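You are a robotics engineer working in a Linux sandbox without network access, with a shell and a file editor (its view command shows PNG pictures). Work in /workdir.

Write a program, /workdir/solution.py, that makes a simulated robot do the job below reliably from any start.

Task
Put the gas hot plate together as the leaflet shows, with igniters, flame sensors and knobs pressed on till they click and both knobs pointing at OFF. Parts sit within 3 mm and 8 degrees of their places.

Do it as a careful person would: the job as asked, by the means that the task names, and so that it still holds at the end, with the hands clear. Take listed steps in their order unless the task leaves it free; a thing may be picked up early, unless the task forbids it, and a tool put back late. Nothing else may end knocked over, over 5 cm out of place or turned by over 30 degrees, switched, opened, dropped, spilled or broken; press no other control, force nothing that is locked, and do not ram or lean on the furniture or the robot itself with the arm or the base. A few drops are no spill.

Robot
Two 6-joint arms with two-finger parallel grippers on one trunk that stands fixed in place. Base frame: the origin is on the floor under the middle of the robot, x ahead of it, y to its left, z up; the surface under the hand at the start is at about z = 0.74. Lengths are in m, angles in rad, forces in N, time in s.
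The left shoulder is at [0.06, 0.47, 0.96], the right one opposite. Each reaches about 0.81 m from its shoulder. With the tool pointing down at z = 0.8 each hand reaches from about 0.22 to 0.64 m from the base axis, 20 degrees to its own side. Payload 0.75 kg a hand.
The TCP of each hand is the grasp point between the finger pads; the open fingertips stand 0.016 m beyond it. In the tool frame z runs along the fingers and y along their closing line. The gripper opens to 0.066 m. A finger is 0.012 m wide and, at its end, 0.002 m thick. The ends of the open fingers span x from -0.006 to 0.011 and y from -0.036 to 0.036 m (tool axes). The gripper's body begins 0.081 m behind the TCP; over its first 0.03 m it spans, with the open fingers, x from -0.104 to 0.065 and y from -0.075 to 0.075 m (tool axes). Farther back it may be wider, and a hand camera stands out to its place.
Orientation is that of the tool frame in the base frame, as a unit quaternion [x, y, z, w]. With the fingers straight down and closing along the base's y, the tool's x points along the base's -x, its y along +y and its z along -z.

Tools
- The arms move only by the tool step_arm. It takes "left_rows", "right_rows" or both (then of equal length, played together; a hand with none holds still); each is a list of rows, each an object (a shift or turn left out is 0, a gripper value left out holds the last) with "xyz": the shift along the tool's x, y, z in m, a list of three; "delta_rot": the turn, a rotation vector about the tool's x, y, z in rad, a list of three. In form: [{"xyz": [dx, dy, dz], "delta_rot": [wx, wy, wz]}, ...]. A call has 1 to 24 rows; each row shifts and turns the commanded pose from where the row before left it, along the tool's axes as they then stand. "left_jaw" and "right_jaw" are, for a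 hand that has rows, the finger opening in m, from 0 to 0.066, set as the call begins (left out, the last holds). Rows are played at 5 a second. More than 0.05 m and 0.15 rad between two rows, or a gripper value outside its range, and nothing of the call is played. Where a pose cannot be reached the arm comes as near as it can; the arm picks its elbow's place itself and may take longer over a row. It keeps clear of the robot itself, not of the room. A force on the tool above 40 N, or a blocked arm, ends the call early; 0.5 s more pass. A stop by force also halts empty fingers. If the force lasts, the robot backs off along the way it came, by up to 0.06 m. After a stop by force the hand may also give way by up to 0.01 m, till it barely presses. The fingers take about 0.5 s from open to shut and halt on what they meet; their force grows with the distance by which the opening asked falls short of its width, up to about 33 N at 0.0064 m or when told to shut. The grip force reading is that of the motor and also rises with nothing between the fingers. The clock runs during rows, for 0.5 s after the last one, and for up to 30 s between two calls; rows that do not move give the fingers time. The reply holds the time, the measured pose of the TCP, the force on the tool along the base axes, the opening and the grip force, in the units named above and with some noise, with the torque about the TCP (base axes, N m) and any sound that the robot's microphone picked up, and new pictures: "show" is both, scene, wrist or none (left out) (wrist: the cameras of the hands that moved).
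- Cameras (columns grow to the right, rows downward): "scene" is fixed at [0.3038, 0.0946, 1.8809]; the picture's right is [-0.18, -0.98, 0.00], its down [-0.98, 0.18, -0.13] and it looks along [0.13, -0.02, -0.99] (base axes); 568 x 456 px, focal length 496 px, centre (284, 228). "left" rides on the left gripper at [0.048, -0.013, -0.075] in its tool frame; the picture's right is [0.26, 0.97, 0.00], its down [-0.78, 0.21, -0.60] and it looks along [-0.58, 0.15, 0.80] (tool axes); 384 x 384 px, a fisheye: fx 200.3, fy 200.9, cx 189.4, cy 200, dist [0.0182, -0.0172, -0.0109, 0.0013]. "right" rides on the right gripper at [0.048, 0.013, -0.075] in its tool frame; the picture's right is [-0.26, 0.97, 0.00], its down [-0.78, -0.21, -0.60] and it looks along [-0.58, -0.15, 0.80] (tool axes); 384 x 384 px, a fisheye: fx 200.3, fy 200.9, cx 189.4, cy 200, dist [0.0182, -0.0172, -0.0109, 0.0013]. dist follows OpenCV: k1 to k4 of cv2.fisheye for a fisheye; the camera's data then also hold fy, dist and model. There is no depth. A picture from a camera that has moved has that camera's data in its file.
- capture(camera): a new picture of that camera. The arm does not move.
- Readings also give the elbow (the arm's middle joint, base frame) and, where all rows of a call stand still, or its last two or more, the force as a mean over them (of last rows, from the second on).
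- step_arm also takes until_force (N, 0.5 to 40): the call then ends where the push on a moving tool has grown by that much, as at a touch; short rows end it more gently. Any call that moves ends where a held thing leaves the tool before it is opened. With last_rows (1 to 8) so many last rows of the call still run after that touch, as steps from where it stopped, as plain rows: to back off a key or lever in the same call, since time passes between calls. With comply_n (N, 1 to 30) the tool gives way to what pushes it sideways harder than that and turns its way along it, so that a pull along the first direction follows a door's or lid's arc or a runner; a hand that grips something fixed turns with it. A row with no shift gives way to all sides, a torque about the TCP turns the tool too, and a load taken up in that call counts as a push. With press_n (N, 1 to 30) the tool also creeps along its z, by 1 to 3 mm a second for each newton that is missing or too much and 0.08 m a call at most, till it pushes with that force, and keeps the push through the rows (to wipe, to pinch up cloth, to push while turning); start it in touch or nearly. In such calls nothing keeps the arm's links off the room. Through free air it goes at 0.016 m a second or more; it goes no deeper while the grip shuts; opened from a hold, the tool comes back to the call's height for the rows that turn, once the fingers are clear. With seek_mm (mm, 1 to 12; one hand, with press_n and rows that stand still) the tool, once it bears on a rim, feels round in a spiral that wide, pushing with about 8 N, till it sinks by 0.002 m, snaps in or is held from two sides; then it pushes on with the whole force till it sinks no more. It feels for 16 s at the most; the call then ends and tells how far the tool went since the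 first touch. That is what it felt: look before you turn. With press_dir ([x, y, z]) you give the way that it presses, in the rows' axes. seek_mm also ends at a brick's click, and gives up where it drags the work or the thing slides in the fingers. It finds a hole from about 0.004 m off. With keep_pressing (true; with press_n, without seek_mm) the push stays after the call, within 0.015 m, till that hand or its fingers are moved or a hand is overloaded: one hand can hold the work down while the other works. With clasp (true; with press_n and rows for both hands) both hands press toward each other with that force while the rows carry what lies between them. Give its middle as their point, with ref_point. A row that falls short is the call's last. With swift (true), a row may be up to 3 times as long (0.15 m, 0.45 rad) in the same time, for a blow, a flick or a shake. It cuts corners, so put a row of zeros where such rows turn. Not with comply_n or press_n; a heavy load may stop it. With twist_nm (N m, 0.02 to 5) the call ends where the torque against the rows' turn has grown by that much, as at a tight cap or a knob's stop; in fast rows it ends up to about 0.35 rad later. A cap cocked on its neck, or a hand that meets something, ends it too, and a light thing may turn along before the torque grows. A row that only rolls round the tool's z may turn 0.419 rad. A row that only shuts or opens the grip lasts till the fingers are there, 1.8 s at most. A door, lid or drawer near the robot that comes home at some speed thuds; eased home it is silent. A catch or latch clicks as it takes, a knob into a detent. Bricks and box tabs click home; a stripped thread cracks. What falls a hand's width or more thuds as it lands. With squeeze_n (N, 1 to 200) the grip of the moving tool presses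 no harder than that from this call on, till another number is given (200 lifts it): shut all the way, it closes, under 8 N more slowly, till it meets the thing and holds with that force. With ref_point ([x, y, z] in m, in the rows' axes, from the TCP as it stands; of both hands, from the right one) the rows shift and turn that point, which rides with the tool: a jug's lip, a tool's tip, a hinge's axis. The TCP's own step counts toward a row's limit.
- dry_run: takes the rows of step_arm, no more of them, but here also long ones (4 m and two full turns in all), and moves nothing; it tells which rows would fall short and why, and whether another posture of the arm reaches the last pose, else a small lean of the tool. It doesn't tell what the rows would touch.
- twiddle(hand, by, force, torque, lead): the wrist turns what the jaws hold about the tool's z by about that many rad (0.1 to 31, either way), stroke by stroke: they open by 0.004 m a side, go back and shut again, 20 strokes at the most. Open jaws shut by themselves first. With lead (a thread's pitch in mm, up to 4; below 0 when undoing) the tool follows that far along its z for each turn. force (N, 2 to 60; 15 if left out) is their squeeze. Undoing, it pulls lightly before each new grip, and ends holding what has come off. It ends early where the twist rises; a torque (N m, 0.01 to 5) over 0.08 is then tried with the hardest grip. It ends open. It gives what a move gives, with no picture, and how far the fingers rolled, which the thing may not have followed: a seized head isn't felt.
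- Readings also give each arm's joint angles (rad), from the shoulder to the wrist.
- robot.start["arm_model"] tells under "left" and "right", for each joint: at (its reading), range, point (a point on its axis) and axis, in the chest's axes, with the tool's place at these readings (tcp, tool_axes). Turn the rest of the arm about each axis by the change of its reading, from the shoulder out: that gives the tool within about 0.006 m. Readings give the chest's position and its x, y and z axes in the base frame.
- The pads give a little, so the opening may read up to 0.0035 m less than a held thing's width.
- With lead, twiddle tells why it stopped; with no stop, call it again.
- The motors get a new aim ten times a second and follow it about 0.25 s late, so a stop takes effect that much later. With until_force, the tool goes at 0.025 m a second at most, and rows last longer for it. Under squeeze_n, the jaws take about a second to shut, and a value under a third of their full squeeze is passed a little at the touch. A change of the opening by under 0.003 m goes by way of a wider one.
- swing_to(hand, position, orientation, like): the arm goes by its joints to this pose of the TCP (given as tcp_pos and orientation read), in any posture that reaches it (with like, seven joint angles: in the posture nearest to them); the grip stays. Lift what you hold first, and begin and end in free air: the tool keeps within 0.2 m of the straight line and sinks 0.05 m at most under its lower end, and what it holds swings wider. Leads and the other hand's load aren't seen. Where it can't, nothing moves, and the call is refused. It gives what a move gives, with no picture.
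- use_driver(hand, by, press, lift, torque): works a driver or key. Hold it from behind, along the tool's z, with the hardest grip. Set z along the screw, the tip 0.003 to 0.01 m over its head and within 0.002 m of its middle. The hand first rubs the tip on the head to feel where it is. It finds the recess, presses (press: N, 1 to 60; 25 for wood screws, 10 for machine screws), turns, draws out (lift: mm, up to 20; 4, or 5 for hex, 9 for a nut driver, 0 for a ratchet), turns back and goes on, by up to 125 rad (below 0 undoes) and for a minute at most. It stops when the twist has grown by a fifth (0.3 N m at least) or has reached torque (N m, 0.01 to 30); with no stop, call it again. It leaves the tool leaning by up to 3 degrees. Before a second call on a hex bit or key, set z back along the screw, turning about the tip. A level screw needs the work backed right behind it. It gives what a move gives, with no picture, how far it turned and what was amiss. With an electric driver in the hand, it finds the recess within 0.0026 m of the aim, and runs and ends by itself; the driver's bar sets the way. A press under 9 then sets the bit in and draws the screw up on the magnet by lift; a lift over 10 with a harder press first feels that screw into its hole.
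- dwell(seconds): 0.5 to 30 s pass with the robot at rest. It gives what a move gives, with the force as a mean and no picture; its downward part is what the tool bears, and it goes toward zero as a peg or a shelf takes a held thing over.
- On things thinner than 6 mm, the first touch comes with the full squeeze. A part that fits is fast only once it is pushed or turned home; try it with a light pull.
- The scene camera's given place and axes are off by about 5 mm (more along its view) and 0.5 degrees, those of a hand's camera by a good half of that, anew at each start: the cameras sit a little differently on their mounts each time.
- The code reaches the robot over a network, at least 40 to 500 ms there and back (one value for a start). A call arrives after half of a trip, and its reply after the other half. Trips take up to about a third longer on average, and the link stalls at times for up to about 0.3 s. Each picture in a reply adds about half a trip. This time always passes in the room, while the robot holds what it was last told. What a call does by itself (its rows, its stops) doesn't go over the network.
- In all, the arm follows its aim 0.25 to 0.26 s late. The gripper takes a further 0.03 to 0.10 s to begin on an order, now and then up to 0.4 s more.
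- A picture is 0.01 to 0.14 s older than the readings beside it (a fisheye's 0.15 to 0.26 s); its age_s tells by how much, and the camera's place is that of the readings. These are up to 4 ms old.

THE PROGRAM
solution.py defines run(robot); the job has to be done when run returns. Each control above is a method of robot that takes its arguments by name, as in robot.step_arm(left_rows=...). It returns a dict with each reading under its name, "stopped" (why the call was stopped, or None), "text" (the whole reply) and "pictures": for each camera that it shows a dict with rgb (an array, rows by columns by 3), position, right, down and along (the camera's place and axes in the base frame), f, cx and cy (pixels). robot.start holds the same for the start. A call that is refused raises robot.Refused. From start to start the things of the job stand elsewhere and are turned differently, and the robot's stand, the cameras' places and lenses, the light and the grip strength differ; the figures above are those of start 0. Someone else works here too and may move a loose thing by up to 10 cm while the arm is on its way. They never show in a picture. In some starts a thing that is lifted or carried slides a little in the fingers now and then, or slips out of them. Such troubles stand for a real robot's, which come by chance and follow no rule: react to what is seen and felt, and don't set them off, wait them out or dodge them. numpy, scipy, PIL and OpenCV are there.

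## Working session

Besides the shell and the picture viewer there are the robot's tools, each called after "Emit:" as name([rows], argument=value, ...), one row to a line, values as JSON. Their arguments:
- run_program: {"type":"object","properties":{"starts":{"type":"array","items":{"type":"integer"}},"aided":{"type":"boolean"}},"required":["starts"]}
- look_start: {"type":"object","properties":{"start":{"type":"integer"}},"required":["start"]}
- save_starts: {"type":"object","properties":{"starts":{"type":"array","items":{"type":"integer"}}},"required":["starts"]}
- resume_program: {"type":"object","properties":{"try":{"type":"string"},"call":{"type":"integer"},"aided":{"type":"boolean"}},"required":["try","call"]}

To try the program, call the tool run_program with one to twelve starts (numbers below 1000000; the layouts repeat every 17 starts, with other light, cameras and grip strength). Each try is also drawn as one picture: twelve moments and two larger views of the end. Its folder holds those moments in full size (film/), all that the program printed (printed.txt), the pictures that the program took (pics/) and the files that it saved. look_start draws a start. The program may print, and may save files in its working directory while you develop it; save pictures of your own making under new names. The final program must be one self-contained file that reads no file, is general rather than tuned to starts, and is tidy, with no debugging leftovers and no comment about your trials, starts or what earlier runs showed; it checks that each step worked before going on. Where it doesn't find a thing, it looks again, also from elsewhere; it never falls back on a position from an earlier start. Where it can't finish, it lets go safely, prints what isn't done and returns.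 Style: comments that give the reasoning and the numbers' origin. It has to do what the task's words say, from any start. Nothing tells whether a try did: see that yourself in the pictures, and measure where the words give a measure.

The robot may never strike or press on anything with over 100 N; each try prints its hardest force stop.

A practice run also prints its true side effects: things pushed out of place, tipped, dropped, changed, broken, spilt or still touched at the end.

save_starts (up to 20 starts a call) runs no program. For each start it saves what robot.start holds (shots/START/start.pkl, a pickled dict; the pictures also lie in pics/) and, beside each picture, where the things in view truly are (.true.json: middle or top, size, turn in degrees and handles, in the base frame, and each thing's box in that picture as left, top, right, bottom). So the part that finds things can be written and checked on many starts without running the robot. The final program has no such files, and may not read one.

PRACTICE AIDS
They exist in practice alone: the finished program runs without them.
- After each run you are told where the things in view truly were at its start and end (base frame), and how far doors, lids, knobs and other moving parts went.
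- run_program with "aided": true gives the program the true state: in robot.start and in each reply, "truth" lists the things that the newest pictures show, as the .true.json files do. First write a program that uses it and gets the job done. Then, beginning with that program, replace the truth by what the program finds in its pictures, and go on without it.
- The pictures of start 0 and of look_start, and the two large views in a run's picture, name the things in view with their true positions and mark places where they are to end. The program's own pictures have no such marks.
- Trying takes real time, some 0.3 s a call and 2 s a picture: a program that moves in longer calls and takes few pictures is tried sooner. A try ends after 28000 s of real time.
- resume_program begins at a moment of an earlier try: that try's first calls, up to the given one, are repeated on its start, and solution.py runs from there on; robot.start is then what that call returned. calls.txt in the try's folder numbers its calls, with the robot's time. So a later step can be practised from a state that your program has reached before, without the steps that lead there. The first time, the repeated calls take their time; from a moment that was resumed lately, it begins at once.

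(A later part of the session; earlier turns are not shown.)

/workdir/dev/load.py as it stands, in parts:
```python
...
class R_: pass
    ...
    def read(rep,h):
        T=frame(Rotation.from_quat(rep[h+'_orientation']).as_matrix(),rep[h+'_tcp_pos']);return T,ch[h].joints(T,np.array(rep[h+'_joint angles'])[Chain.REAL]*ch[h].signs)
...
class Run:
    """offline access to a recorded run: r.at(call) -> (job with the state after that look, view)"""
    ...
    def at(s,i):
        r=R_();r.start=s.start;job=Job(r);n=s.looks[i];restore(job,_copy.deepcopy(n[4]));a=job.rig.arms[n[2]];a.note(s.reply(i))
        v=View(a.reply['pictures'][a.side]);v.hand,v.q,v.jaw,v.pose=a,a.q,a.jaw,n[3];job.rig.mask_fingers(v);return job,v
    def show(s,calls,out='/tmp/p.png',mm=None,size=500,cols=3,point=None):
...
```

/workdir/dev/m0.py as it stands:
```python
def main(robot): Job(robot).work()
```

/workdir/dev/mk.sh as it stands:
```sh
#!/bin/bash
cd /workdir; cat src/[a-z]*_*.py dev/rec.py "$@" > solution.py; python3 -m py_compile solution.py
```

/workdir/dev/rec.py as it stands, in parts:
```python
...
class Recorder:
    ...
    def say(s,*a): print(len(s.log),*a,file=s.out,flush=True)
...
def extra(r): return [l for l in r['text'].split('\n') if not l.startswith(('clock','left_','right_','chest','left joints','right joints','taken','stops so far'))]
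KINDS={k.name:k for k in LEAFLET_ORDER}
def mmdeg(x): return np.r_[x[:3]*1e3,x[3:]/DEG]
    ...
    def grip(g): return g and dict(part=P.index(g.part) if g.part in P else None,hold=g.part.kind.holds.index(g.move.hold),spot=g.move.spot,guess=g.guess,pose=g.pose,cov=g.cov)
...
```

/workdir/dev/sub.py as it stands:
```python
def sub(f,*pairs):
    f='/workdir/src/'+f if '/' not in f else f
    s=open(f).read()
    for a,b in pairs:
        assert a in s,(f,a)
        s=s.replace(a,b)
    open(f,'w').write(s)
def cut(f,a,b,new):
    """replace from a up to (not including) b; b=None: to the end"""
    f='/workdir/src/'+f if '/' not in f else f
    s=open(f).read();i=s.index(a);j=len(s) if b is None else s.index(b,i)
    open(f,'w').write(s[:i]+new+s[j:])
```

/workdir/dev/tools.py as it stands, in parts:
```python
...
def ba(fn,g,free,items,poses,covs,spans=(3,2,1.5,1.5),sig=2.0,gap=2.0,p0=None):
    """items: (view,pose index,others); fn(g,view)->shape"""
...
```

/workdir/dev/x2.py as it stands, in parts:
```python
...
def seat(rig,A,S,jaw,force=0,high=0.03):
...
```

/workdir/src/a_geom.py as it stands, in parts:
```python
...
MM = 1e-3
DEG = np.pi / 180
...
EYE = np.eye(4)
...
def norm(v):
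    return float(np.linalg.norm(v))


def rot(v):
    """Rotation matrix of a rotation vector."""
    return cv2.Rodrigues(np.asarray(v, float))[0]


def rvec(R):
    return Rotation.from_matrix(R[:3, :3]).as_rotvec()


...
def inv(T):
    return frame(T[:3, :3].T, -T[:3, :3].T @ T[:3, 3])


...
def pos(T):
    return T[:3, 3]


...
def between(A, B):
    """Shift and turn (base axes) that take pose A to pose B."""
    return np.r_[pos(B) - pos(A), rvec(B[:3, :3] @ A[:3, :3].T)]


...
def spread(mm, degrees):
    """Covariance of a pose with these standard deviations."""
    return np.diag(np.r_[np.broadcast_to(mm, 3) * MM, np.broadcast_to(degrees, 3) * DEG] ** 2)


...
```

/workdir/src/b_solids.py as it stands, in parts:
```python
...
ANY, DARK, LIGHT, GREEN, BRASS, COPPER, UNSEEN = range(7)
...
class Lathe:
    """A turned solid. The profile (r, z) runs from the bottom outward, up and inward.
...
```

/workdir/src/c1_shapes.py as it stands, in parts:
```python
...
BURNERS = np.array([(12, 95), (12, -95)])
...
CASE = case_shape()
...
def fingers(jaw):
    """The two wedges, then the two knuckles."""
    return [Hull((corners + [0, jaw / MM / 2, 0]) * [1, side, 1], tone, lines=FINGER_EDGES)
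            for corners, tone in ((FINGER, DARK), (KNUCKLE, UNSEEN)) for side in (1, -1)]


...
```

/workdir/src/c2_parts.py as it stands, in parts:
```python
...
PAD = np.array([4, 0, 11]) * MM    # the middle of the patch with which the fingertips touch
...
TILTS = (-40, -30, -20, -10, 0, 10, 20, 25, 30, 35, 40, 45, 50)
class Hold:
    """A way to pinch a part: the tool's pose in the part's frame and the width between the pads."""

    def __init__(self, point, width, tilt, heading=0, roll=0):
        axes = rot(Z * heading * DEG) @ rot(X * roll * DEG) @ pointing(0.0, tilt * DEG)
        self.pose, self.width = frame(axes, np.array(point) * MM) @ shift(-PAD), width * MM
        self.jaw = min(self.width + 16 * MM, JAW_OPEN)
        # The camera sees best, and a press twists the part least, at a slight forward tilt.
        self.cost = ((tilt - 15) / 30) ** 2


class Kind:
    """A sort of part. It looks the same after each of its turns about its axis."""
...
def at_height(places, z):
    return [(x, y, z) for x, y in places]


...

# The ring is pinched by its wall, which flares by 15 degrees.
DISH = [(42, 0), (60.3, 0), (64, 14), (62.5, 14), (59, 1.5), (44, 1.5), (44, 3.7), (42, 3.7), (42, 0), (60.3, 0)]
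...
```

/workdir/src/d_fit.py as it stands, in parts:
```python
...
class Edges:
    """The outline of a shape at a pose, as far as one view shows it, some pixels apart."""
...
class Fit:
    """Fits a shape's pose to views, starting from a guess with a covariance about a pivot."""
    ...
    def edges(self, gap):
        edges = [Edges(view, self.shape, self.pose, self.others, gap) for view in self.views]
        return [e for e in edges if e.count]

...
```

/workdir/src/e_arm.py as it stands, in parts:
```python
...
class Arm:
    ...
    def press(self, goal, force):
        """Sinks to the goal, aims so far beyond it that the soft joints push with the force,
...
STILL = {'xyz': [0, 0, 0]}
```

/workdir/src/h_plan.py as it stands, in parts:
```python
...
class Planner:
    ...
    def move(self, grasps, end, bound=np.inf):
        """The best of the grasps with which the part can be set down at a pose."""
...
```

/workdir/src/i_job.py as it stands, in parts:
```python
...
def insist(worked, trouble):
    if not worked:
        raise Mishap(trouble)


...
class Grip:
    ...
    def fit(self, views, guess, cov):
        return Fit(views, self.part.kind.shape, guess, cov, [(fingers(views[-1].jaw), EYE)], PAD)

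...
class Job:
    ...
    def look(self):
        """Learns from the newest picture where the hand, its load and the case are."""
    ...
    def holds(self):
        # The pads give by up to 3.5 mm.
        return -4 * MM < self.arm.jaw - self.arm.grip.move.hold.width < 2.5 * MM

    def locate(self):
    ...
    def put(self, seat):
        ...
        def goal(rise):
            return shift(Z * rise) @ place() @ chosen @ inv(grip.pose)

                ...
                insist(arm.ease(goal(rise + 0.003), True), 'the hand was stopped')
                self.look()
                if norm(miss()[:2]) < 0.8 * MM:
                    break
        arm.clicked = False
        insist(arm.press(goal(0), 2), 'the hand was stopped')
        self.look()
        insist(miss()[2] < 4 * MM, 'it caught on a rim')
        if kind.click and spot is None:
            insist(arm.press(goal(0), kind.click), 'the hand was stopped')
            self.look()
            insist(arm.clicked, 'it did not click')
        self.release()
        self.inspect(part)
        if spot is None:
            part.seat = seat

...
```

View /tmp/p.png

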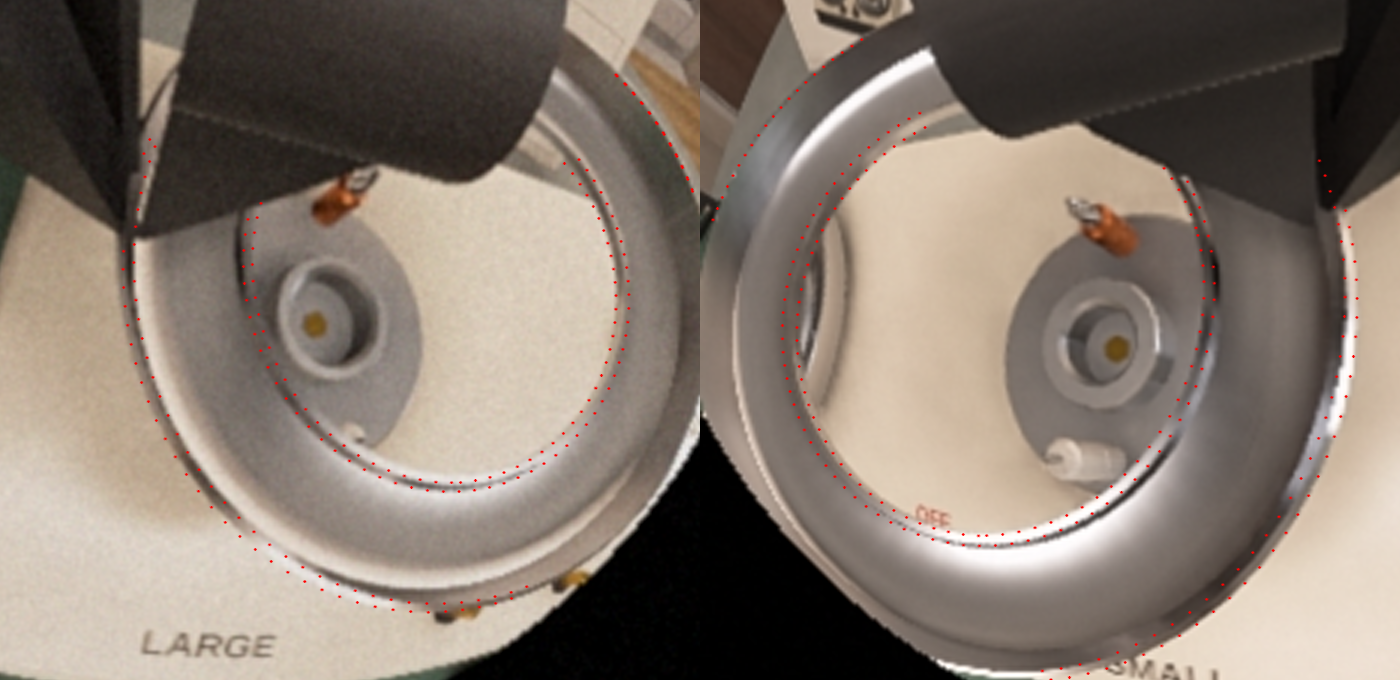

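```bash
cd /workdir; cat > /tmp/e.py <<'E'
exec(open('/workdir/dev/sub.py').read())
cut('src/c2_parts.py',"# The ring is pinched","HEADS =",'''# The ring is pinched by its wall. Its rolled rim and the lip round its hole each show two edges.
DISH = [(41.9, 0), (60, 0), (64.4, 12.4), (63.4, 13.7), (62.5, 13.7), (58, 1.5), (44.5, 1.5),
        (43.5, 2.9), (41.9, 2.7), (41.9, 0), (60, 0)]
RING = Kind('drip ring', [Lathe(DISH, ANY, rims=(1, 2, 3, 8, 9), walls=(), creases=(4, 7))],
            ANY, (53, 35, 71), (0, 8), at_height(BURNERS, 0), [35, 6],
            [Hold((0, side * 61.8, 10), 2.5, tilt) for side in (1, -1) for tilt in TILTS])

''')
sub('src/c2_parts.py',("heading=0, roll=0):","heading=0):"),(" @ rot(X * roll * DEG)",""))
sub('src/i_job.py',
("""        return Fit(views, self.part.kind.shape, guess, cov, [(fingers(views[-1].jaw), EYE)], PAD)""",
"""        # The many edge points of a large part err together, so the pads get more say.
        firm = np.array([1, 0, 1, 0, 1, 1]) + np.array([0, 1, 0, 1, 0, 0]) * min(1, 0.008 / self.part.kind.radius)
        return Fit(views, self.part.kind.shape, guess, cov * firm ** 2, [(fingers(views[-1].jaw), EYE)], PAD)"""),
("""        # The pads give by up to 3.5 mm.
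        return -4 * MM < self.arm.jaw - self.arm.grip.move.hold.width < 2.5 * MM""",
"""        # The pads give by up to 3.5 mm.
        width = self.arm.grip.move.hold.width
        return max(width - 4 * MM, 0.7 * MM) < self.arm.jaw < width + 2.5 * MM"""),
("""        if kind.click and spot is None:
            insist(arm.press(goal(0), kind.click), 'the hand was stopped')
            self.look()
            insist(arm.clicked, 'it did not click')""",
"""        if kind.click and spot is None:
            for force in (6, 12, 20):
                if not arm.clicked:
                    insist(arm.press(goal(0), force), 'the hand was stopped')
                    self.look()
            insist(arm.clicked, 'it did not click')"""))
E
python3 /tmp/e.py; dev/mk.sh dev/m0.py
```

```text
(no output)
```

Emit:
run_program(starts=[2,5])

```text
start 2: the program ran to its end; ended at 867 s after 351 calls; force stops 0; side effects: none; picture: runs/016_start2/film.png
truly, at the start (base frame, m): chrome drip ring middle [0.331, 0.245, 0.759], turned 92.0 degrees; large burner head middle [0.363, 0.135, 0.764], turned -5.0 degrees; large burner cap middle [0.357, -0.102, 0.759], turned 41.0 degrees; iron grate middle [0.53, 0.246, 0.779], turned -90.0 degrees; chrome drip ring middle [0.36, -0.32, 0.759], turned -90.0 degrees; small burner head middle [0.34, -0.2, 0.764], turned -90.0 degrees; small burner cap middle [0.311, 0.031, 0.759], turned 167.0 degrees; iron grate middle [0.612, -0.361, 0.779], turned -169.0 degrees; white igniter middle [0.384, 0.024, 0.766], turned 172.0 degrees; copper flame sensor middle [0.421, 0.302, 0.766], turned -62.0 degrees; burner knob middle [0.321, 0.358, 0.763], turned -27.0 degrees; white igniter middle [0.293, -0.1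, 0.766], turned 26.0 degrees; copper flame sensor middle [0.482, -0.441, 0.766], turned -63.0 degrees; burner knob middle [0.319, -0.433, 0.763], turned -30.0 degrees; hot plate case middle [0.505, -0.04, 0.791], turned -90.0 degrees; hot plate job board middle [0.45, -0.04, 0.748], turned -90.0 degrees
truly, at the end (base frame, m): chrome drip ring middle [0.516, 0.056, 0.821], turned 145.0 degrees; large burner head middle [0.516, 0.055, 0.832], turned -50.0 degrees; large burner cap middle [0.516, 0.055, 0.845], turned 26.0 degrees; iron grate middle [0.517, 0.054, 0.841], turned -90.0 degrees; chrome drip ring middle [0.515, -0.135, 0.821], turned -149.0 degrees; small burner head middle [0.516, -0.135, 0.832], turned -72.0 degrees; small burner cap middle [0.516, -0.135, 0.845], turned 136.0 degrees; iron grate middle [0.516, -0.136, 0.841], turned -180.0 degrees; white igniter middle [0.483, 0.055, 0.833], turned 143.0 degrees; burner knob middle [0.434, -0.01, 0.828], turned -91.0 degrees; white igniter middle [0.487, -0.135, 0.833], turned -36.0 degrees; copper flame sensor middle [0.547, -0.135, 0.834], turned -33.0 degrees; burner knob middle [0.434, -0.07, 0.828], turned -88.0 degrees
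igniter: it caught on a rim
knob: it caught on a rim

start 5: the program ran to its end; ended at 339 s after 147 calls; force stops 0; side effects: stove sensor small is still touched; picture: runs/016_start5/film.png
truly, at the start (base frame, m): chrome drip ring middle [0.383, 0.364, 0.759], turned -176.0 degrees; large burner head middle [0.371, 0.156, 0.764], turned 96.0 degrees; large burner cap middle [0.342, -0.03, 0.759], turned -122.0 degrees; iron grate middle [0.601, 0.386, 0.779], turned -84.0 degrees; chrome drip ring middle [0.364, -0.161, 0.759], turned -2.0 degrees; small burner head middle [0.425, -0.409, 0.752], turned 6.0 degrees; small burner cap middle [0.34, 0.068, 0.759], turned -76.0 degrees; iron grate middle [0.634, -0.297, 0.779], turned -14.0 degrees; white igniter middle [0.422, 0.113, 0.766], turned 141.0 degrees; copper flame sensor middle [0.47, 0.444, 0.766], turned 154.0 degrees; burner knob middle [0.357, 0.466, 0.763], turned -13.0 degrees; white igniter middle [0.385, 0.038, 0.766], turned -90.0 degrees; burner knob middle [0.339, -0.328, 0.763], turned 148.0 degrees; hot plate job board middle [0.5, 0.06, 0.748], turned -90.0 degrees; hot plate case middle [0.555, 0.06, 0.791], turned -90.0 degrees
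truly, at the end (base frame, m): chrome drip ring middle [0.383, 0.364, 0.759], turned -176.0 degrees; large burner head middle [0.371, 0.156, 0.764], turned 96.0 degrees; large burner cap middle [0.342, -0.03, 0.759], turned -122.0 degrees; iron grate middle [0.601, 0.386, 0.779], turned -84.0 degrees; chrome drip ring middle [0.364, -0.161, 0.759], turned -2.0 degrees; small burner head middle [0.425, -0.409, 0.752], turned 6.0 degrees; small burner cap middle [0.34, 0.068, 0.759], turned -76.0 degrees; iron grate middle [0.634, -0.297, 0.779], turned -14.0 degrees; white igniter middle [0.533, 0.155, 0.833], turned 111.0 degrees; copper flame sensor middle [0.601, 0.155, 0.834], turned 78.0 degrees; burner knob middle [0.357, 0.466, 0.763], turned -13.0 degrees; white igniter middle [0.536, -0.035, 0.833], turned -150.0 degrees; copper flame sensor middle [0.595, -0.039, 0.892], turned -10.0 degrees; burner knob middle [0.339, -0.328, 0.763], turned 148.0 degrees; hot plate case middle [0.554, 0.06, 0.791], turned -90.0 degrees; hot plate job board middle [0.5, 0.06, 0.748], turned -90.0 degrees
flame sensor: it caught on a rim
flame sensor: the part left the fingers
flame sensor: it caught on a rim
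flame sensor: it sits badly in the fingers
Traceback (most recent call last):
  File "solution.py", line 1544, in run
    try: main(rec)
         ~~~~^^^^^
  File "solution.py", line 1547, in main
    def main(robot): Job(robot).work()
                     ~~~~~~~~~~~~~~~^^
  File "solution.py", line 1467, in work
    self.mount(kind, seat)
    ~~~~~~~~~~^^^^^^^^^^^^
  File "solution.py", line 1505, in g
    r=f(self,*a,**k)
  File "solution.py", line 1458, in mount
    raise Mishap(f'the {kind.name} is not on')
<run_path>.Mishap: the flame sensor is not on
```

View /workdir/runs/016_start2/film.png

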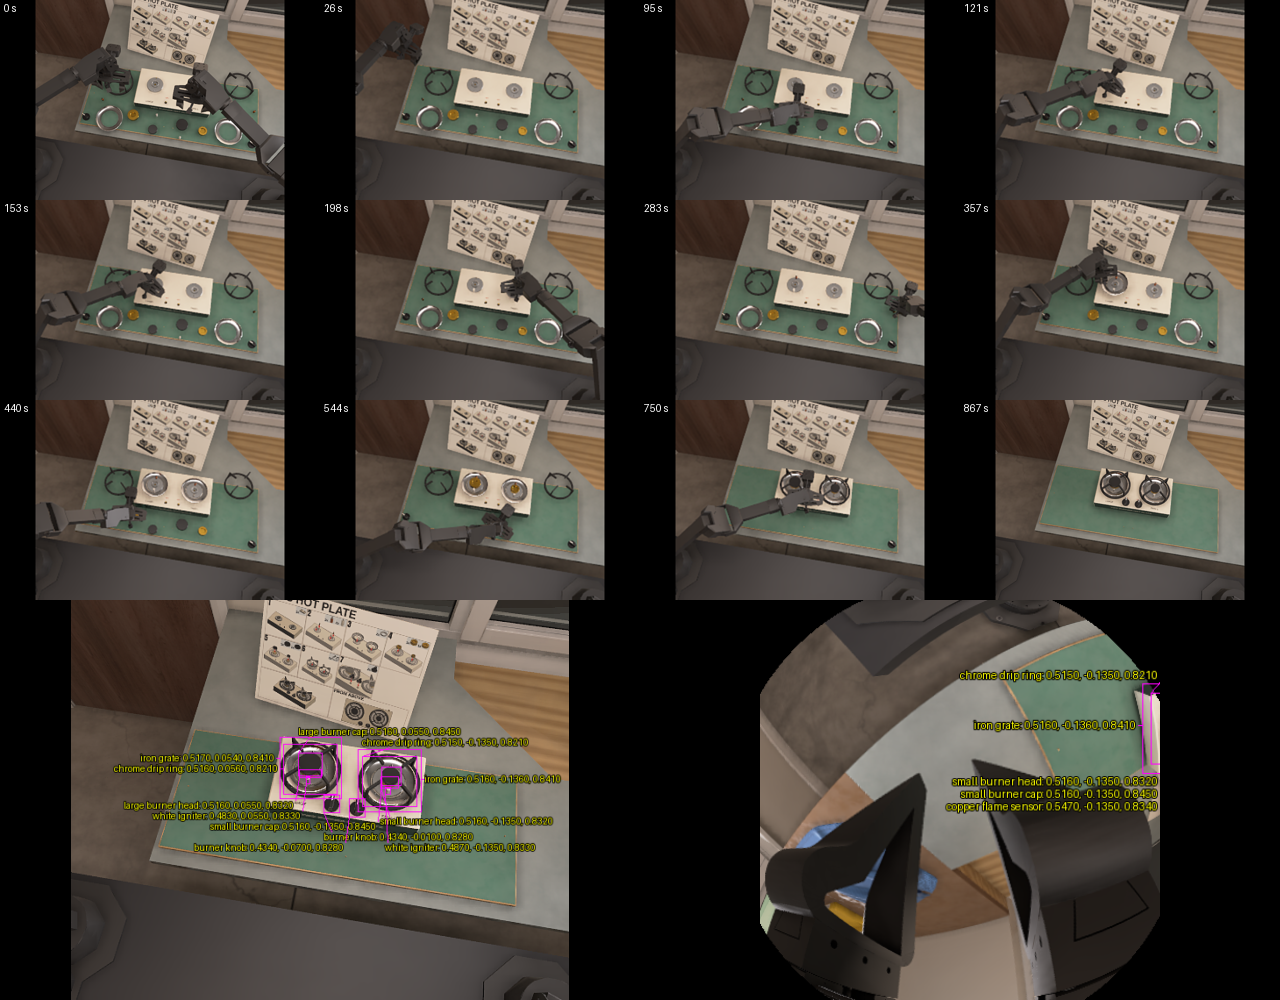

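```bash
cd /workdir; grep -E "mount|press|!|inspect|MISHAP|route|n1 " runs/016_start2/trace.txt | tr -s ' ' | sed 's/pushed.*//; s/ q \[.*//' | cut -c1-130; ls runs/016_start2
```

```text
16 === mount igniter 95 cpu 39 clock 55.8
16 route igniter left tilt 20 0.2
27 look@27 0.76 - grip [-0.5 0. -0.3 0.1 0.1 -0. ] n1 q0.82 w8.5
35 press 2 True [-0.1 0.1 5.1] 
35 MISHAP it caught on a rim
46 press 2 True [-0.7 0.4 0.8] 
46 look@46 0.86 - grip [ 2.2 -0.1 2.2 -0.1 1.8 0.3] n1 q0.42 w8.5 miss [-2. 1.1 -2.8 1.5 0.2 0. ]
48 press 6 True [-1.7 0.7 -2.6] 
49 ! heard: snap
50 press 12 True [-2.2 0.9 -4. ] 
52 inspect igniter q0.63 [-3.1 0.7 -3.9 0.3 1.4 0. ]
52 === mount igniter -95 cpu 44 clock 159.1
52 route igniter right tilt 10 0.1
61 look@61 - - grip [-0.3 0.2 0.5 0.6 -0.6 -0. ] n1 q0.85 w8.2
69 press 2 True [ 1.1 -0.2 2.8] 
71 press 6 True [ 0.5 -0.5 0.4] 
72 ! heard: snap
73 press 12 True [-0.5 -0.7 -0.3] 
75 inspect igniter q0.97 [ 0.5 -0.3 0.1 0.5 -0.5 0. ]
75 === mount flame sensor 95 cpu 47 clock 212.6
75 route flame sensor left tilt 20 0.6
83 look@83 - - grip [-0.4 0. -0.4 -0. -2. 0. ] n1 q0.64 w8.3
91 press 2 True [ 0.5 -0.2 1. ] 
92 ! heard: snap
93 press 6 True [ 0.4 0. -0.6] 
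95 inspect flame sensor q0.50 [-0.2 0.4 -1. 0.9 -0.4 0. ]
95 === mount flame sensor -95 cpu 50 clock 261.1
95 route flame sensor right tilt 10 0.1
108 look@108 - - grip [-0.5 -0.1 -0. 0.6 -2.7 -0. ] n1 q0.59 w8.5
112 ! heard: snap
113 press 2 True [ 0.4 -0.2 -1.2] 
115 inspect flame sensor q0.65 [ 0.5 -0.7 -1.5 -0.7 -0.8 0. ]
115 === mount drip ring 95 cpu 52 clock 307.5
115 route drip ring left tilt 0 0.5
124 look@124 - 0.89 grip [ 3. -0. 0.2 0.1 2.8 2.7] n1 q0.72 w2.6
140 look@140 0.53 - grip [ 4.9 -0.2 4.6 0.7 -2. 0.2] n1 q0.76 w2.6 miss [-0.2 1.3 2.9 0.9 -2. -0. ]
145 press 2 True [0.8 0.7 0.5] 
147 inspect drip ring q0.68 [-0.4 0.2 2.1 3. -0.3 -0. ]
147 === mount drip ring -95 cpu 57 clock 375.5
147 route drip ring right tilt 0 0.4
156 look@156 0.80 0.92 grip [ 5.4 -0.1 -0.9 -0.1 -6.4 2.6] n1 q0.59 w1.8
157 look@157 0.76 0.70 grip [ 0.5 -0.5 3.4 0.1 -0.2 -0.8] n1 q0.70 w1.8 miss [ 0.4 -2.5 48.6 4.2 5.1 -0. ]
164 press 2 True [-0.8 0.1 1.1] 
166 inspect drip ring q0.70 [ 0.2 1.4 1. -1.8 2.7 -0. ]
166 === mount large head 95 cpu 64 clock 423.6
166 route large head left tilt 20 0.3
177 look@177 0.66 0.82 grip [-0.4 0.1 -0.4 0.4 -0.1 -0.6] n1 q0.63 w53.0
183 press 2 True [-0.1 0.2 -1.1] 
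185 inspect large head q0.65 [-0.1 0.3 -2.2 1. -0.7 0. ]
185 === mount small head -95 cpu 67 clock 470.0
185 route small head right tilt 10 0.1
198 look@198 0.81 0.88 grip [-1.4 -0.1 -0.3 -0.1 1.4 0.2] n1 q0.56 w40.6
204 press 2 True [-0. -0.7 -1.1] 
206 inspect small head q0.62 [ 0.4 -0.1 -2.3 1.6 -0.2 -0. ]
206 === mount large cap 95 cpu 70 clock 518.9
206 route large cap left tilt 30 0.5
217 look@217 0.68 - grip [-1.1 0.1 -0.7 -0.1 -1.3 0.2] n1 q0.46 w54.9
225 press 2 True [-0.9 1. -1.6] 
227 inspect large cap q0.70 [-0.6 0.4 -2.2 1.3 -1.3 0. ]
227 === mount small cap -95 cpu 73 clock 568.6
227 route small cap right tilt 10 0.0
239 look@239 0.94 0.84 grip [-1.4 -0.1 -2.7 0.3 -0.7 -0. ] n1 q0.77 w42.6
244 press 2 True [-0.2 -1. -1.2] 
246 inspect small cap q0.72 [-0.1 -0.8 -2.3 0.2 -0.1 -0. ]
246 === mount grate 95 cpu 76 clock 614.2
246 route grate left tilt 10 0.1
256 look@256 - 0.86 grip [ 0.1 -0. -0.7 -0. -1. -0.6] n1 q0.44 w5.6
261 press 2 True [-0.2 -1.1 0.8] 
263 inspect grate q0.56 [ 0.3 -1.2 1.2 0.1 -0.2 -0.7]
263 === mount grate -95 cpu 80 clock 656.6
263 route grate right tilt 10 0.1
272 look@272 - - grip [ 0.1 0. -0.6 -0.3 0.2 0.5] n1 q0.53 w5.6
278 press 2 True [-0.3 -1. 0.5] 
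280 inspect grate q0.65 [-0.5 -1. 0.5 -0.1 -0.6 0.2]
280 === mount knob 30 cpu 86 clock 700.9
280 route knob left tilt 20 1.4
291 look@291 - 0.89 grip [ 0.1 0.1 0.9 -0.7 -0.3 0.2] n1 q0.68 w10.6
305 press 2 True [0.4 1. 2.6] 
306 ! heard: snap
307 press 6 True [ 0.9 0.1 -0.9] 
309 inspect knob q0.77 [ 0.9 0.2 -1.1 0.6 -0.3 0.3]
309 === mount knob -30 cpu 90 clock 764.7
309 route knob right tilt 0 1.9
321 look@321 - 0.94 grip [ 1.1 -0.2 -0.7 0.5 0.8 -1.2] n1 q0.69 w10.6
332 press 2 True [ 1.1 -0.7 7.4] 
332 MISHAP it caught on a rim
343 press 2 True [-0.4 -1.1 2.9] 
345 press 6 True [-0.9 -0.9 0.7] 
346 ! heard: snap
347 press 12 True [-1.2 -1.2 0.2] 
349 inspect knob q0.80 [-0.5 -0.9 0.5 0.4 -1.7 1.8]
calls.txt
film
film.png
log.pkl
pics
printed.txt
solution.py
trace.txt
```

```bash
cd /workdir; sed -n '/mount flame sensor -95/,$p' runs/016_start5/trace.txt | tr -s ' ' | cut -c1-150; sed -n '/mount igniter 95/,/mount igniter -95/p' runs/016_start2/trace.txt | tr -s ' ' | cut -c1-150 | grep -v ease;  grep -o '"name": "hot plate case[^}]*' shots/2/pics/*scene.true.json | head -2
```

```text
89 === mount flame sensor -95 cpu 41 clock 234.0
89 route flame sensor right tilt 40 3.2 q [ 0.1 0.8 1.5 0.7 1.1 -2.2]
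90 travel left True [ 1.3 -0.9 -1.9]
92 travel right True [-0.2 -1.2 0.8]
92 look@92 0.77 0.76 
92 spot flame sensor q0.86 m15 lean 0 [-0.8 1.9 -0.2 -0.1 0.2 0. ]
97 ease 5 True [ 0.3 -0.4 -0.8]
97 look@97 0.82 0.80 
98 ease 1 True [-0.5 -0.1 -0.2]
100 look@100 0.90 0.78 grip [-0.6 0.1 -0.2 -0.3 -0.2 0.1] n1 q0.73 w8.5
102 travel right True [-0.8 0.4 1.6]
102 look@102 0.74 - grip [-0.6 -0.2 -0.4 0.8 -0.5 -0.2] n2 q0.63 w8.5 miss [-0.2 -0.8 29.2 -0.5 -0.7 -0. ]
107 ease 5 True [-0.4 -0.3 -1.8]
107 look@107 0.71 - grip [-0.6 -0.2 -0.6 0.8 -0.6 -0.2] n3 q0.50 w8.5 miss [-0.7 -0.8 9.2 -0.6 0.6 -0. ]
112 ease 5 True [-0.3 0.5 -2.1]
112 look@112 0.72 - grip [-0.5 -0.3 -0.6 0.3 -0.5 -0.1] n4 q0.52 w8.5 miss [-0.6 0.2 9.2 0.1 0.6 -0. ]
114 press 2 True [ 1.1 -0.8 6.8] pushed [-0.1 0.3 -0.4] F [7.3, 4.8, 5.0] [-0.9, -2.5, 2.2]
114 look@114 0.68 - grip [-0.5 -0.4 -0.7 0.1 -0.2 -0. ] n5 q0.50 w8.5 miss [ 0.9 -0.5 6.3 -0.1 0.4 0. ]
114 MISHAP it caught on a rim
116 travel right True [-2.1 -0.5 4.3]
116 look@116 0.75 - grip [-0.5 -0.3 -0.6 0.2 -0.3 -0. ] n6 q0.62 w8.5 miss [-1.8 -0.6 32.6 0.2 0. 0. ]
120 ease 4 True [ 0.7 -0.2 -0.9]
120 look@120 0.71 - grip [-0.5 -0.3 -0.7 0.1 -0.3 -0. ] n7 q0.50 w8.5 miss [ 0.6 -0.1 10. -0.2 0.3 0. ]
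122 press 2 True [ 1.4 -0.2 1. ] pushed [-0.2 -0.1 0.2] F [5.1, 3.0, 1.2] [-2.3, -2.7, 0.0]
122 look@122 0.63 - grip [-0.5 -0.3 -0.8 -0. -0.1 0. ] n8 q0.30 w8.5 miss [ 1.2 -0.1 0.9 0.5 0.4 -0. ]
124 press 6 True [ 1.4 -0.3 0.3] pushed [-0.1 -0.7 0. ] F [6.5, -0.2, 3.9] [-5.1, -4.8, -0.8]
124 look@124 0.64 - grip [-0.6 -0.4 -0.8 0. 0.1 -0. ] n9 q0.36 w8.5 miss [ 1. -0.2 0.5 0.8 1.1 0. ]
125 ! heard: snap
126 press 12 True [ 1.7 -0.3 -1. ] pushed [-0.2 -1.2 0.3] F [15.4, 8.9, 13.5] [-6.2, -5.9, -0.5]
126 MISHAP the part left the fingers
127 ! heard: pop
128 travel right True [1.6 0.1 6.5]
128 look@128 0.77 - grip [-0.9 -0.2 -0.7 0.4 -0.3 -0.1] n11 q0.58 w8.6 miss [ 1.9 0.5 34.5 0.4 -0.8 -0. ]
133 ease 5 True [-0.7 0.1 -2.7]
133 look@133 0.69 - grip [-0.8 -0.2 -0.5 0.7 -0.7 -0.2] n12 q0.46 w8.6 miss [-1. -0.2 8. -0.6 -0. 0. ]
138 ease 5 True [ 0.9 -0.7 0.2]
138 look@138 0.69 - grip [-0.8 -0.3 -0.6 0.4 -0.7 -0.1] n13 q0.50 w8.6 miss [ 1.2 -0.8 11. -0.1 0.6 0. ]
143 ease 5 True [0.6 0.8 2.2]
143 look@143 0.71 - grip [-0.8 -0.3 -0.5 0.2 -0.9 -0.1] n14 q0.56 w8.6 miss [ 0.8 0.8 13.3 0.4 -0.3 0. ]
145 press 2 True [ 1.3 -0.7 1.5] pushed [ 0.2 -0.3 0.9] F [4.1, 2.6, 2.5] [3.1, 4.0, 1.2]
145 look@145 0.65 - grip [-3.3 -0.6 -1.7 0.4 -1. -0.1] n1 q0.38 w8.6 miss [ 2.5 -0.3 4.1 0.2 -0.6 -0. ]
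145 MISHAP it caught on a rim
146 MISHAP it sits badly in the fingers
147 MISHAP the flame sensor is not on
147 end cpu 45
16 === mount igniter 95 cpu 39 clock 55.8
16 route igniter left tilt 20 0.2 q [-1.1 0.8 1.3 0.4 0.8 -1.3]
17 travel right True [-0.2 0.1 1.1]
19 travel left True [-0.9 -1.2 0.2]
19 look@19 0.76 - 
19 spot igniter q0.94 m11 lean 0 [-2.2 0.6 -0.2 0. -0.2 -0. ]
22 look@22 0.76 - 
27 look@27 0.76 - grip [-0.5 0. -0.3 0.1 0.1 -0. ] n1 q0.82 w8.5
28 travel left True [-1. 2.6 -1.9]
28 look@28 0.87 - grip [-0.5 0.1 -0.4 0.4 0.2 -0.1] n2 q0.56 w8.5 miss [-0. 2.6 26.3 0.4 0.4 0. ]
33 look@33 0.89 - grip [-0.5 0.1 -0.3 0.6 0.1 -0.1] n3 q0.63 w8.5 miss [ 0.2 -0.4 11.5 0.1 0.1 0. ]
35 press 2 True [-0.1 0.1 5.1] pushed [ 1. -0.9 1. ] F [-1.8, 1.0, 7.9] [-3.6, 3.2, 0.1]
35 look@35 0.88 - grip [-0.5 0.2 -0.5 1.1 0.6 -0.2] n4 q0.60 w8.5 miss [-0.1 -0.6 5.5 -0.6 1. 0. ]
35 MISHAP it caught on a rim
37 travel left True [1.5 0.9 0.8]
37 look@37 0.89 - grip [-0.4 0.2 -0.5 1. 0.9 -0.1] n5 q0.57 w8.3 miss [ 0.9 1.5 28.6 -0.2 0.2 0. ]
42 look@42 0.89 - grip [-0.5 0.2 -0.5 0.9 1.1 -0.1] n6 q0.48 w8.5 miss [ 0.2 -0.9 10.8 0. 0.4 -0. ]
44 look@44 0.88 - grip [-0.4 0.2 -0.5 0.9 1. -0.1] n7 q0.51 w8.3 miss [-0.2 0.3 10.6 0.6 0.2 -0. ]
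46 press 2 True [-0.7 0.4 0.8] pushed [0. 0. 0.4] F [2.9, -2.4, 1.8] [2.0, -2.9, 1.5]
46 look@46 0.86 - grip [ 2.2 -0.1 2.2 -0.1 1.8 0.3] n1 q0.42 w8.5 miss [-2. 1.1 -2.8 1.5 0.2 0. ]
48 press 6 True [-1.7 0.7 -2.6] pushed [-0.3 0. 0.1] F [5.2, -4.8, 2.7] [3.6, -3.6, 2.5]
48 look@48 0.83 - grip [ 2.4 -0.2 1.9 -0.3 0.9 0.4] n2 q0.49 w8.5 miss [-2.4 1. -2.4 0.7 0.4 0. ]
49 ! heard: snap
50 press 12 True [-2.2 0.9 -4. ] pushed [-0.5 0.1 0.2] F [11.7, -10.4, 8.3] [3.4, -3.3, 3.2]
50 look@50 0.84 - grip [ 2.5 -0.3 1.7 0. 0.8 0.2] n3 q0.43 w8.3 miss [-2.8 0.9 -3.8 0. 1.2 0. ]
52 look@52 0.85 - 
52 inspect igniter q0.63 [-3.1 0.7 -3.9 0.3 1.4 0. ]
52 === mount igniter -95 cpu 44 clock 159.1
"name": "hot plate case", "centre": [0.505, -0.04, 0.791], "size": [0.36, 0.19, 0.078], "yaw": -90.0, "tilt": 0, "foot_top_z": [0.752, 0.83], "box": [224, 155, 398, 269]
```

```bash
cd /workdir; python3 -c "
exec(open('dev/load.py').read())
Run('016_start2').show([33,35,46,50],'/tmp/p1.png',mm=26,size=450,cols=4)
Run('016_start5').show([112,114,124,145],'/tmp/p2.png',mm=26,size=450,cols=4)
cv2.imwrite('/tmp/p.png',np.vstack([cv2.imread('/tmp/p%d.png'%k) for k in (1,2)]))"
```

```text
(no output)
```

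View /tmp/p.png

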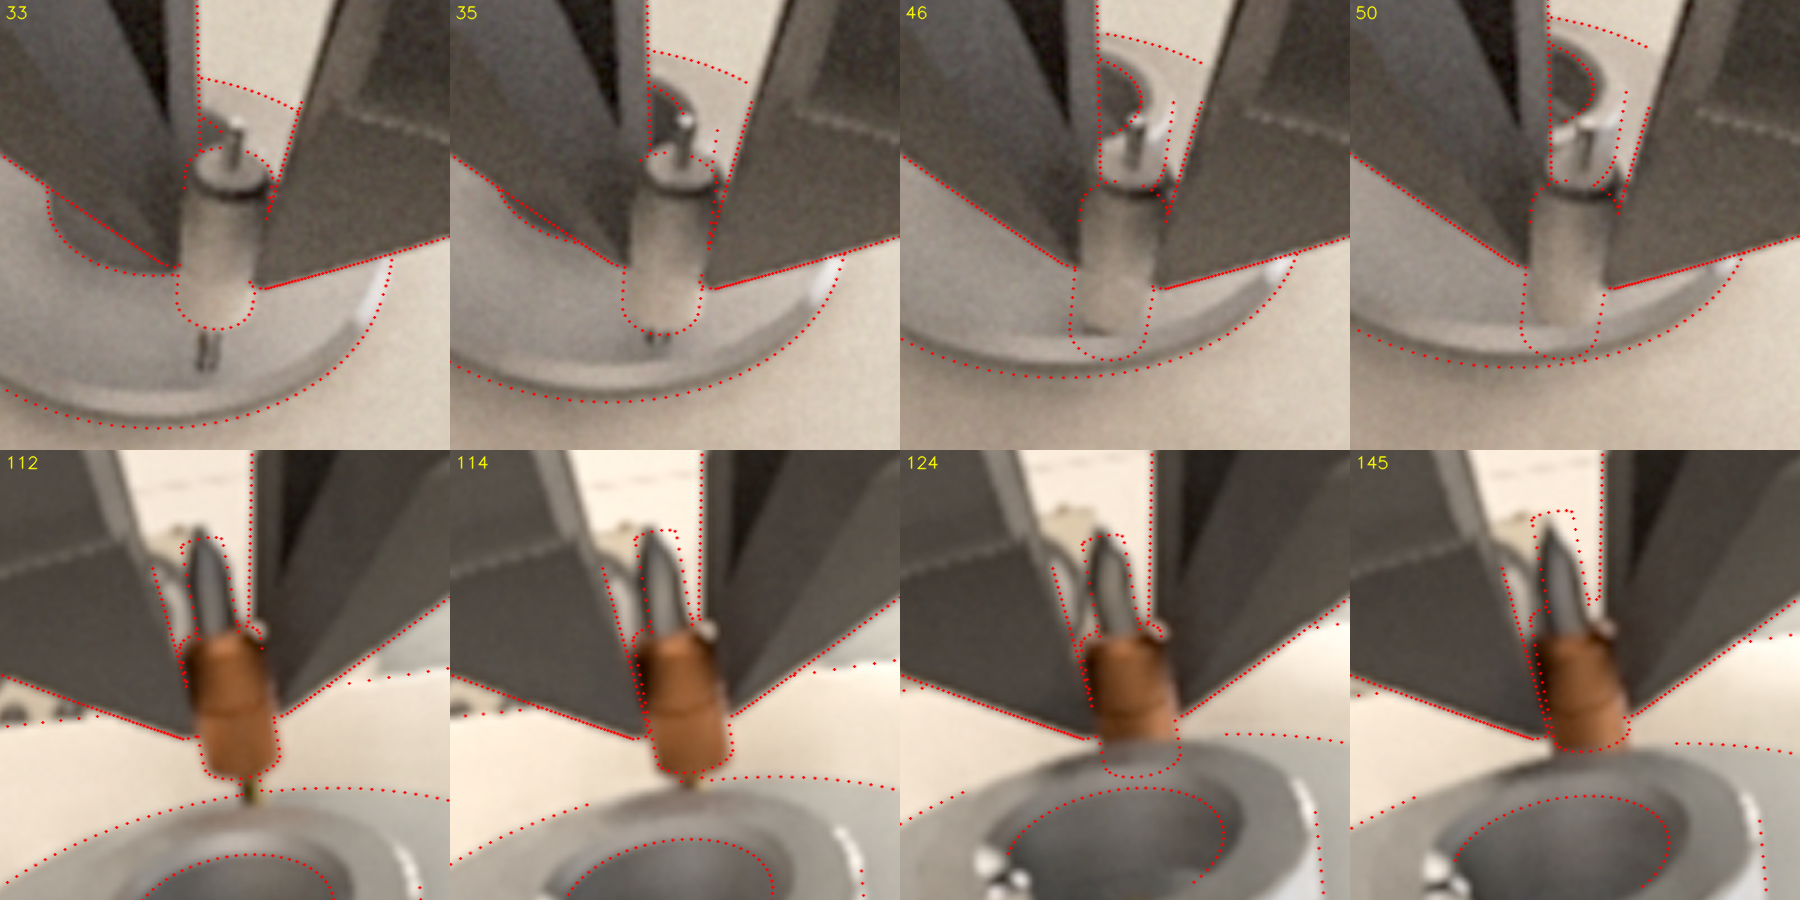

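```bash
cd /workdir; cat > dev/x6.py <<'E'
def main(robot):
    s=robot.start;side=max(('left','right'),key=lambda h:s[h+'_grip_force'])
    R=Rotation.from_quat(s[side+'_orientation']).as_matrix();p=np.array(s[side+'_tcp_pos'])
    for k in range(2):
        r=robot.step_arm(**{side+'_rows':[STILL]*2},**(dict(press_n=10,press_dir=(R.T@-Z).tolist(),seek_mm=4) if k==0 else {}))
        print(extra(r),r['clock']-s['clock'],(r[side+'_tcp_pos']-p)*1e3,r[side+'_wrist_force'],rvec(Rotation.from_quat(r[side+'_orientation']).as_matrix()@R.T)/DEG)
    r=robot.step_arm(**{side+'_rows':[STILL]*3,side+'_jaw':.025});print(extra(r),(r[side+'_tcp_pos']-p)*1e3)
E
dev/mk.sh dev/x6.py
```

```text
(no output)
```

Emit:
resume_program(try="016_start5", call=114)

```text
start 5: the program ran to its end; ended at 292 s after 3 calls; force stops 0; side effects: none; picture: runs/017_start5/film.png
truly, at the start (base frame, m): chrome drip ring middle [0.383, 0.364, 0.759], turned -176.0 degrees; large burner head middle [0.371, 0.156, 0.764], turned 96.0 degrees; large burner cap middle [0.342, -0.03, 0.759], turned -122.0 degrees; iron grate middle [0.601, 0.386, 0.779], turned -84.0 degrees; chrome drip ring middle [0.364, -0.161, 0.759], turned -2.0 degrees; small burner head middle [0.425, -0.409, 0.752], turned 6.0 degrees; small burner cap middle [0.34, 0.068, 0.759], turned -76.0 degrees; iron grate middle [0.634, -0.297, 0.779], turned -14.0 degrees; white igniter middle [0.422, 0.113, 0.766], turned 141.0 degrees; copper flame sensor middle [0.47, 0.444, 0.766], turned 154.0 degrees; burner knob middle [0.357, 0.466, 0.763], turned -13.0 degrees; white igniter middle [0.385, 0.038, 0.766], turned -90.0 degrees; burner knob middle [0.339, -0.328, 0.763], turned 148.0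 degrees; hot plate job board middle [0.5, 0.06, 0.748], turned -90.0 degrees; hot plate case middle [0.555, 0.06, 0.791], turned -90.0 degrees
truly, at the end (base frame, m): chrome drip ring middle [0.383, 0.364, 0.759], turned -176.0 degrees; large burner head middle [0.371, 0.156, 0.764], turned 96.0 degrees; large burner cap middle [0.342, -0.03, 0.759], turned -122.0 degrees; iron grate middle [0.601, 0.386, 0.779], turned -84.0 degrees; chrome drip ring middle [0.364, -0.161, 0.759], turned -2.0 degrees; small burner head middle [0.425, -0.409, 0.752], turned 6.0 degrees; small burner cap middle [0.34, 0.068, 0.759], turned -76.0 degrees; iron grate middle [0.634, -0.297, 0.779], turned -14.0 degrees; copper flame sensor middle [0.601, 0.155, 0.834], turned 78.0 degrees; burner knob middle [0.357, 0.466, 0.763], turned -13.0 degrees; white igniter middle [0.537, -0.035, 0.833], turned -150.0 degrees; copper flame sensor middle [0.597, -0.035, 0.834], turned -9.0 degrees; burner knob middle [0.339, -0.328, 0.763], turned 148.0 degrees; hot plate case middle [0.555, 0.06, 0.791], turned -90.0 degrees; hot plate job board middle [0.5, 0.06, 0.748], turned -90.0 degrees; hot plate leaflet middle [0.862, 0.146, 0.873], turned -95.0 degrees
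['the right tool went since the first touch: [0.0003, 0.0003, -0.0008]', 'heard: snap', 'stopped in row 2 (right hand): it sank and bears again, or is held from two sides; the commanded pose is now the measured one'] 3.1000000000000227 [ 1.   1.1 -7.4] [-4.3, -2.1, 0.4] [-0.4 -0.2 -0.3]
[] 4.300000000000011 [ 0.9  1.1 -7.3] [-1.8, -0.8, 1.7] [-0.3 -0.3 -0.3]
[] [ 1.4  0.8 -7. ]
```

Emit:
resume_program(try="016_start2", call=35)

```text
start 2: the program ran to its end; ended at 133 s after 3 calls; force stops 0; side effects: none; picture: runs/018_start2/film.png
truly, at the start (base frame, m): chrome drip ring middle [0.331, 0.245, 0.759], turned 92.0 degrees; large burner head middle [0.363, 0.135, 0.764], turned -5.0 degrees; large burner cap middle [0.357, -0.102, 0.759], turned 41.0 degrees; iron grate middle [0.53, 0.246, 0.779], turned -90.0 degrees; chrome drip ring middle [0.36, -0.32, 0.759], turned -90.0 degrees; small burner head middle [0.34, -0.2, 0.764], turned -90.0 degrees; small burner cap middle [0.311, 0.031, 0.759], turned 167.0 degrees; iron grate middle [0.612, -0.361, 0.779], turned -169.0 degrees; white igniter middle [0.384, 0.024, 0.766], turned 172.0 degrees; copper flame sensor middle [0.421, 0.302, 0.766], turned -62.0 degrees; burner knob middle [0.321, 0.358, 0.763], turned -27.0 degrees; white igniter middle [0.293, -0.1, 0.766], turned 26.0 degrees; copper flame sensor middle [0.482, -0.441, 0.766], turned -63.0 degrees; burner knob middle [0.319, -0.433, 0.763], turned -30.0 degrees; hot plate case middle [0.505, -0.04, 0.791], turned -90.0 degrees; hot plate job board middle [0.45, -0.04, 0.748], turned -90.0 degrees
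truly, at the end (base frame, m): chrome drip ring middle [0.331, 0.245, 0.759], turned 92.0 degrees; large burner head middle [0.363, 0.135, 0.764], turned -5.0 degrees; large burner cap middle [0.357, -0.102, 0.759], turned 41.0 degrees; iron grate middle [0.53, 0.246, 0.779], turned -90.0 degrees; chrome drip ring middle [0.36, -0.32, 0.759], turned -90.0 degrees; small burner head middle [0.34, -0.2, 0.764], turned -90.0 degrees; small burner cap middle [0.311, 0.031, 0.759], turned 167.0 degrees; iron grate middle [0.612, -0.361, 0.779], turned -169.0 degrees; white igniter middle [0.483, 0.055, 0.833], turned 143.0 degrees; burner knob middle [0.321, 0.358, 0.763], turned -27.0 degrees; copper flame sensor middle [0.482, -0.441, 0.766], turned -63.0 degrees; burner knob middle [0.319, -0.433, 0.763], turned -30.0 degrees; hot plate case middle [0.505, -0.04, 0.791], turned -90.0 degrees; hot plate job board middle [0.45, -0.04, 0.748], turned -90.0 degrees; hot plate leaflet middle [0.801, 0.027, 0.873], turned -100.0 degrees
['the left tool went since the first touch: [-0.0002, 0.0004, -0.0008]', 'heard: snap', 'stopped in row 2 (left hand): it sank and bears again, or is held from two sides; the commanded pose is now the measured one'] 2.799999999999997 [ 0.5 -0.3 -6.2] [-1.7, 0.6, 8.9] [ 0.1 -0.   0. ]
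[] 3.999999999999986 [ 0.5 -0.3 -6.2] [-1.4, 1.0, 6.9] [-0. -0. -0.]
[] [ 0.6 -0.5 -6.1]
```

```bash
cd /workdir; cat > /tmp/a.py <<'E'
exec(open('dev/load.py').read())
r=Run('016_start2');A={i:r.at(i) for i in r.looks if i>16};items=collections.defaultdict(list)
for i,(job,v) in A.items():
    C=job.rig.case;v.pose=inv(C)@v.pose
    for p in job.bench.parts:
        if p.seat is not None and norm(pos(v.pose)-pos(p.seat))<.2:
            o=[(CASE,EYE)]+[(q.kind.shape,inv(C)@q.pose if q.seat is None else q.seat) for q in job.bench.parts if q is not p and norm(q.middle-pos(C))<.25]
            items[p.kind.name,round(p.seat[1,3],3)].append((v,0,o))
import io,contextlib
for (name,y),it in items.items():
    k=KINDS[name];S=[s for s in k.seats if abs(s[1,3]-y)<.01][0]
    it=[x for x in it if Edges(x[0],k.shape,S,x[2],2.5).share>.4][:25]
    with contextlib.redirect_stdout(io.StringIO()): g,P=ba(lambda g,v:k.shape,{},[],it,[S],spread(3,1),spans=(4,3,2,1.5,1.5))
    print(name,y,len(it),'z %.1f'%(P[0][2,3]*1e3),mmdeg(between(S,P[0])))
E
python3 /tmp/a.py
```

```text
igniter 0.095 24 z 5.5 [-0.51 -0.54 -0.99 -0.3   0.25  0.  ]
igniter -0.095 25 z 5.6 [ 0.82 -0.28 -0.89 -0.36 -0.44 -0.  ]
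flame sensor 0.095 4 z 6.5 [ 0.94 -0.32  0.    0.31 -0.47  0.  ]
flame sensor -0.095 7 z 6.9 [-0.34 -0.45  0.36  0.5  -0.14  0.  ]
drip ring 0.095 12 z 0.8 [-0.38  0.24  0.77  1.   -0.03 -0.  ]
drip ring -0.095 13 z 0.9 [-0.24  0.15  0.85  0.43  0.    0.01]
large head 0.095 1 z 6.1 [-0.3   1.24 -1.93  0.92  0.4   0.  ]Traceback (most recent call last):
  File "/tmp/a.py", line 13, in <module>
    with contextlib.redirect_stdout(io.StringIO()): g,P=ba(lambda g,v:k.shape,{},[],it,[S],spread(3,1),spans=(4,3,2,1.5,1.5))
                                                        ~~^^^^^^^^^^^^^^^^^^^^^^^^^^^^^^^^^^^^^^^^^^^^^^^^^^^^^^^^^^^^^^^^^^^
  File "<string>", line 43, in ba
ZeroDivisionError: division by zero
```

```bash
cd /workdir; sed -i 's/>.4\]\[:25\]/>.3][:25]\n    if not it: continue/' /tmp/a.py; cat >> /tmp/a.py <<'E'
r.show([185,227,263,309,349,147],mm=70,size=600,cols=3,point=None)
E
python3 /tmp/a.py | tail -8
```

```text
drip ring -0.095 23 z 0.4 [-0.14  0.18  0.42  0.48 -0.53  0.  ]
large head 0.095 1 z 6.1 [-0.3   1.24 -1.93  0.92  0.4   0.  ]
small head -0.095 1 z 9.3 [-0.88 -0.94  1.29  0.02  0.65 -0.  ]
large cap 0.095 1 z 22.6 [-0.42 -0.88 -3.4   0.01 -0.43  0.  ]
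small cap -0.095 1 z 23.7 [-0.    0.39 -2.32  1.18 -0.55  0.  ]
grate 0.095 1 z 1.7 [ 0.4  -1.8   1.71  0.45  0.37  0.01]
grate -0.095 2 z 0.4 [-0.46 -1.72  0.43 -3.49  0.99 -0.18]
knob 0.03 11 z 1.7 [-0.51  0.41 -0.33  1.43 -0.98 -0.11]
```

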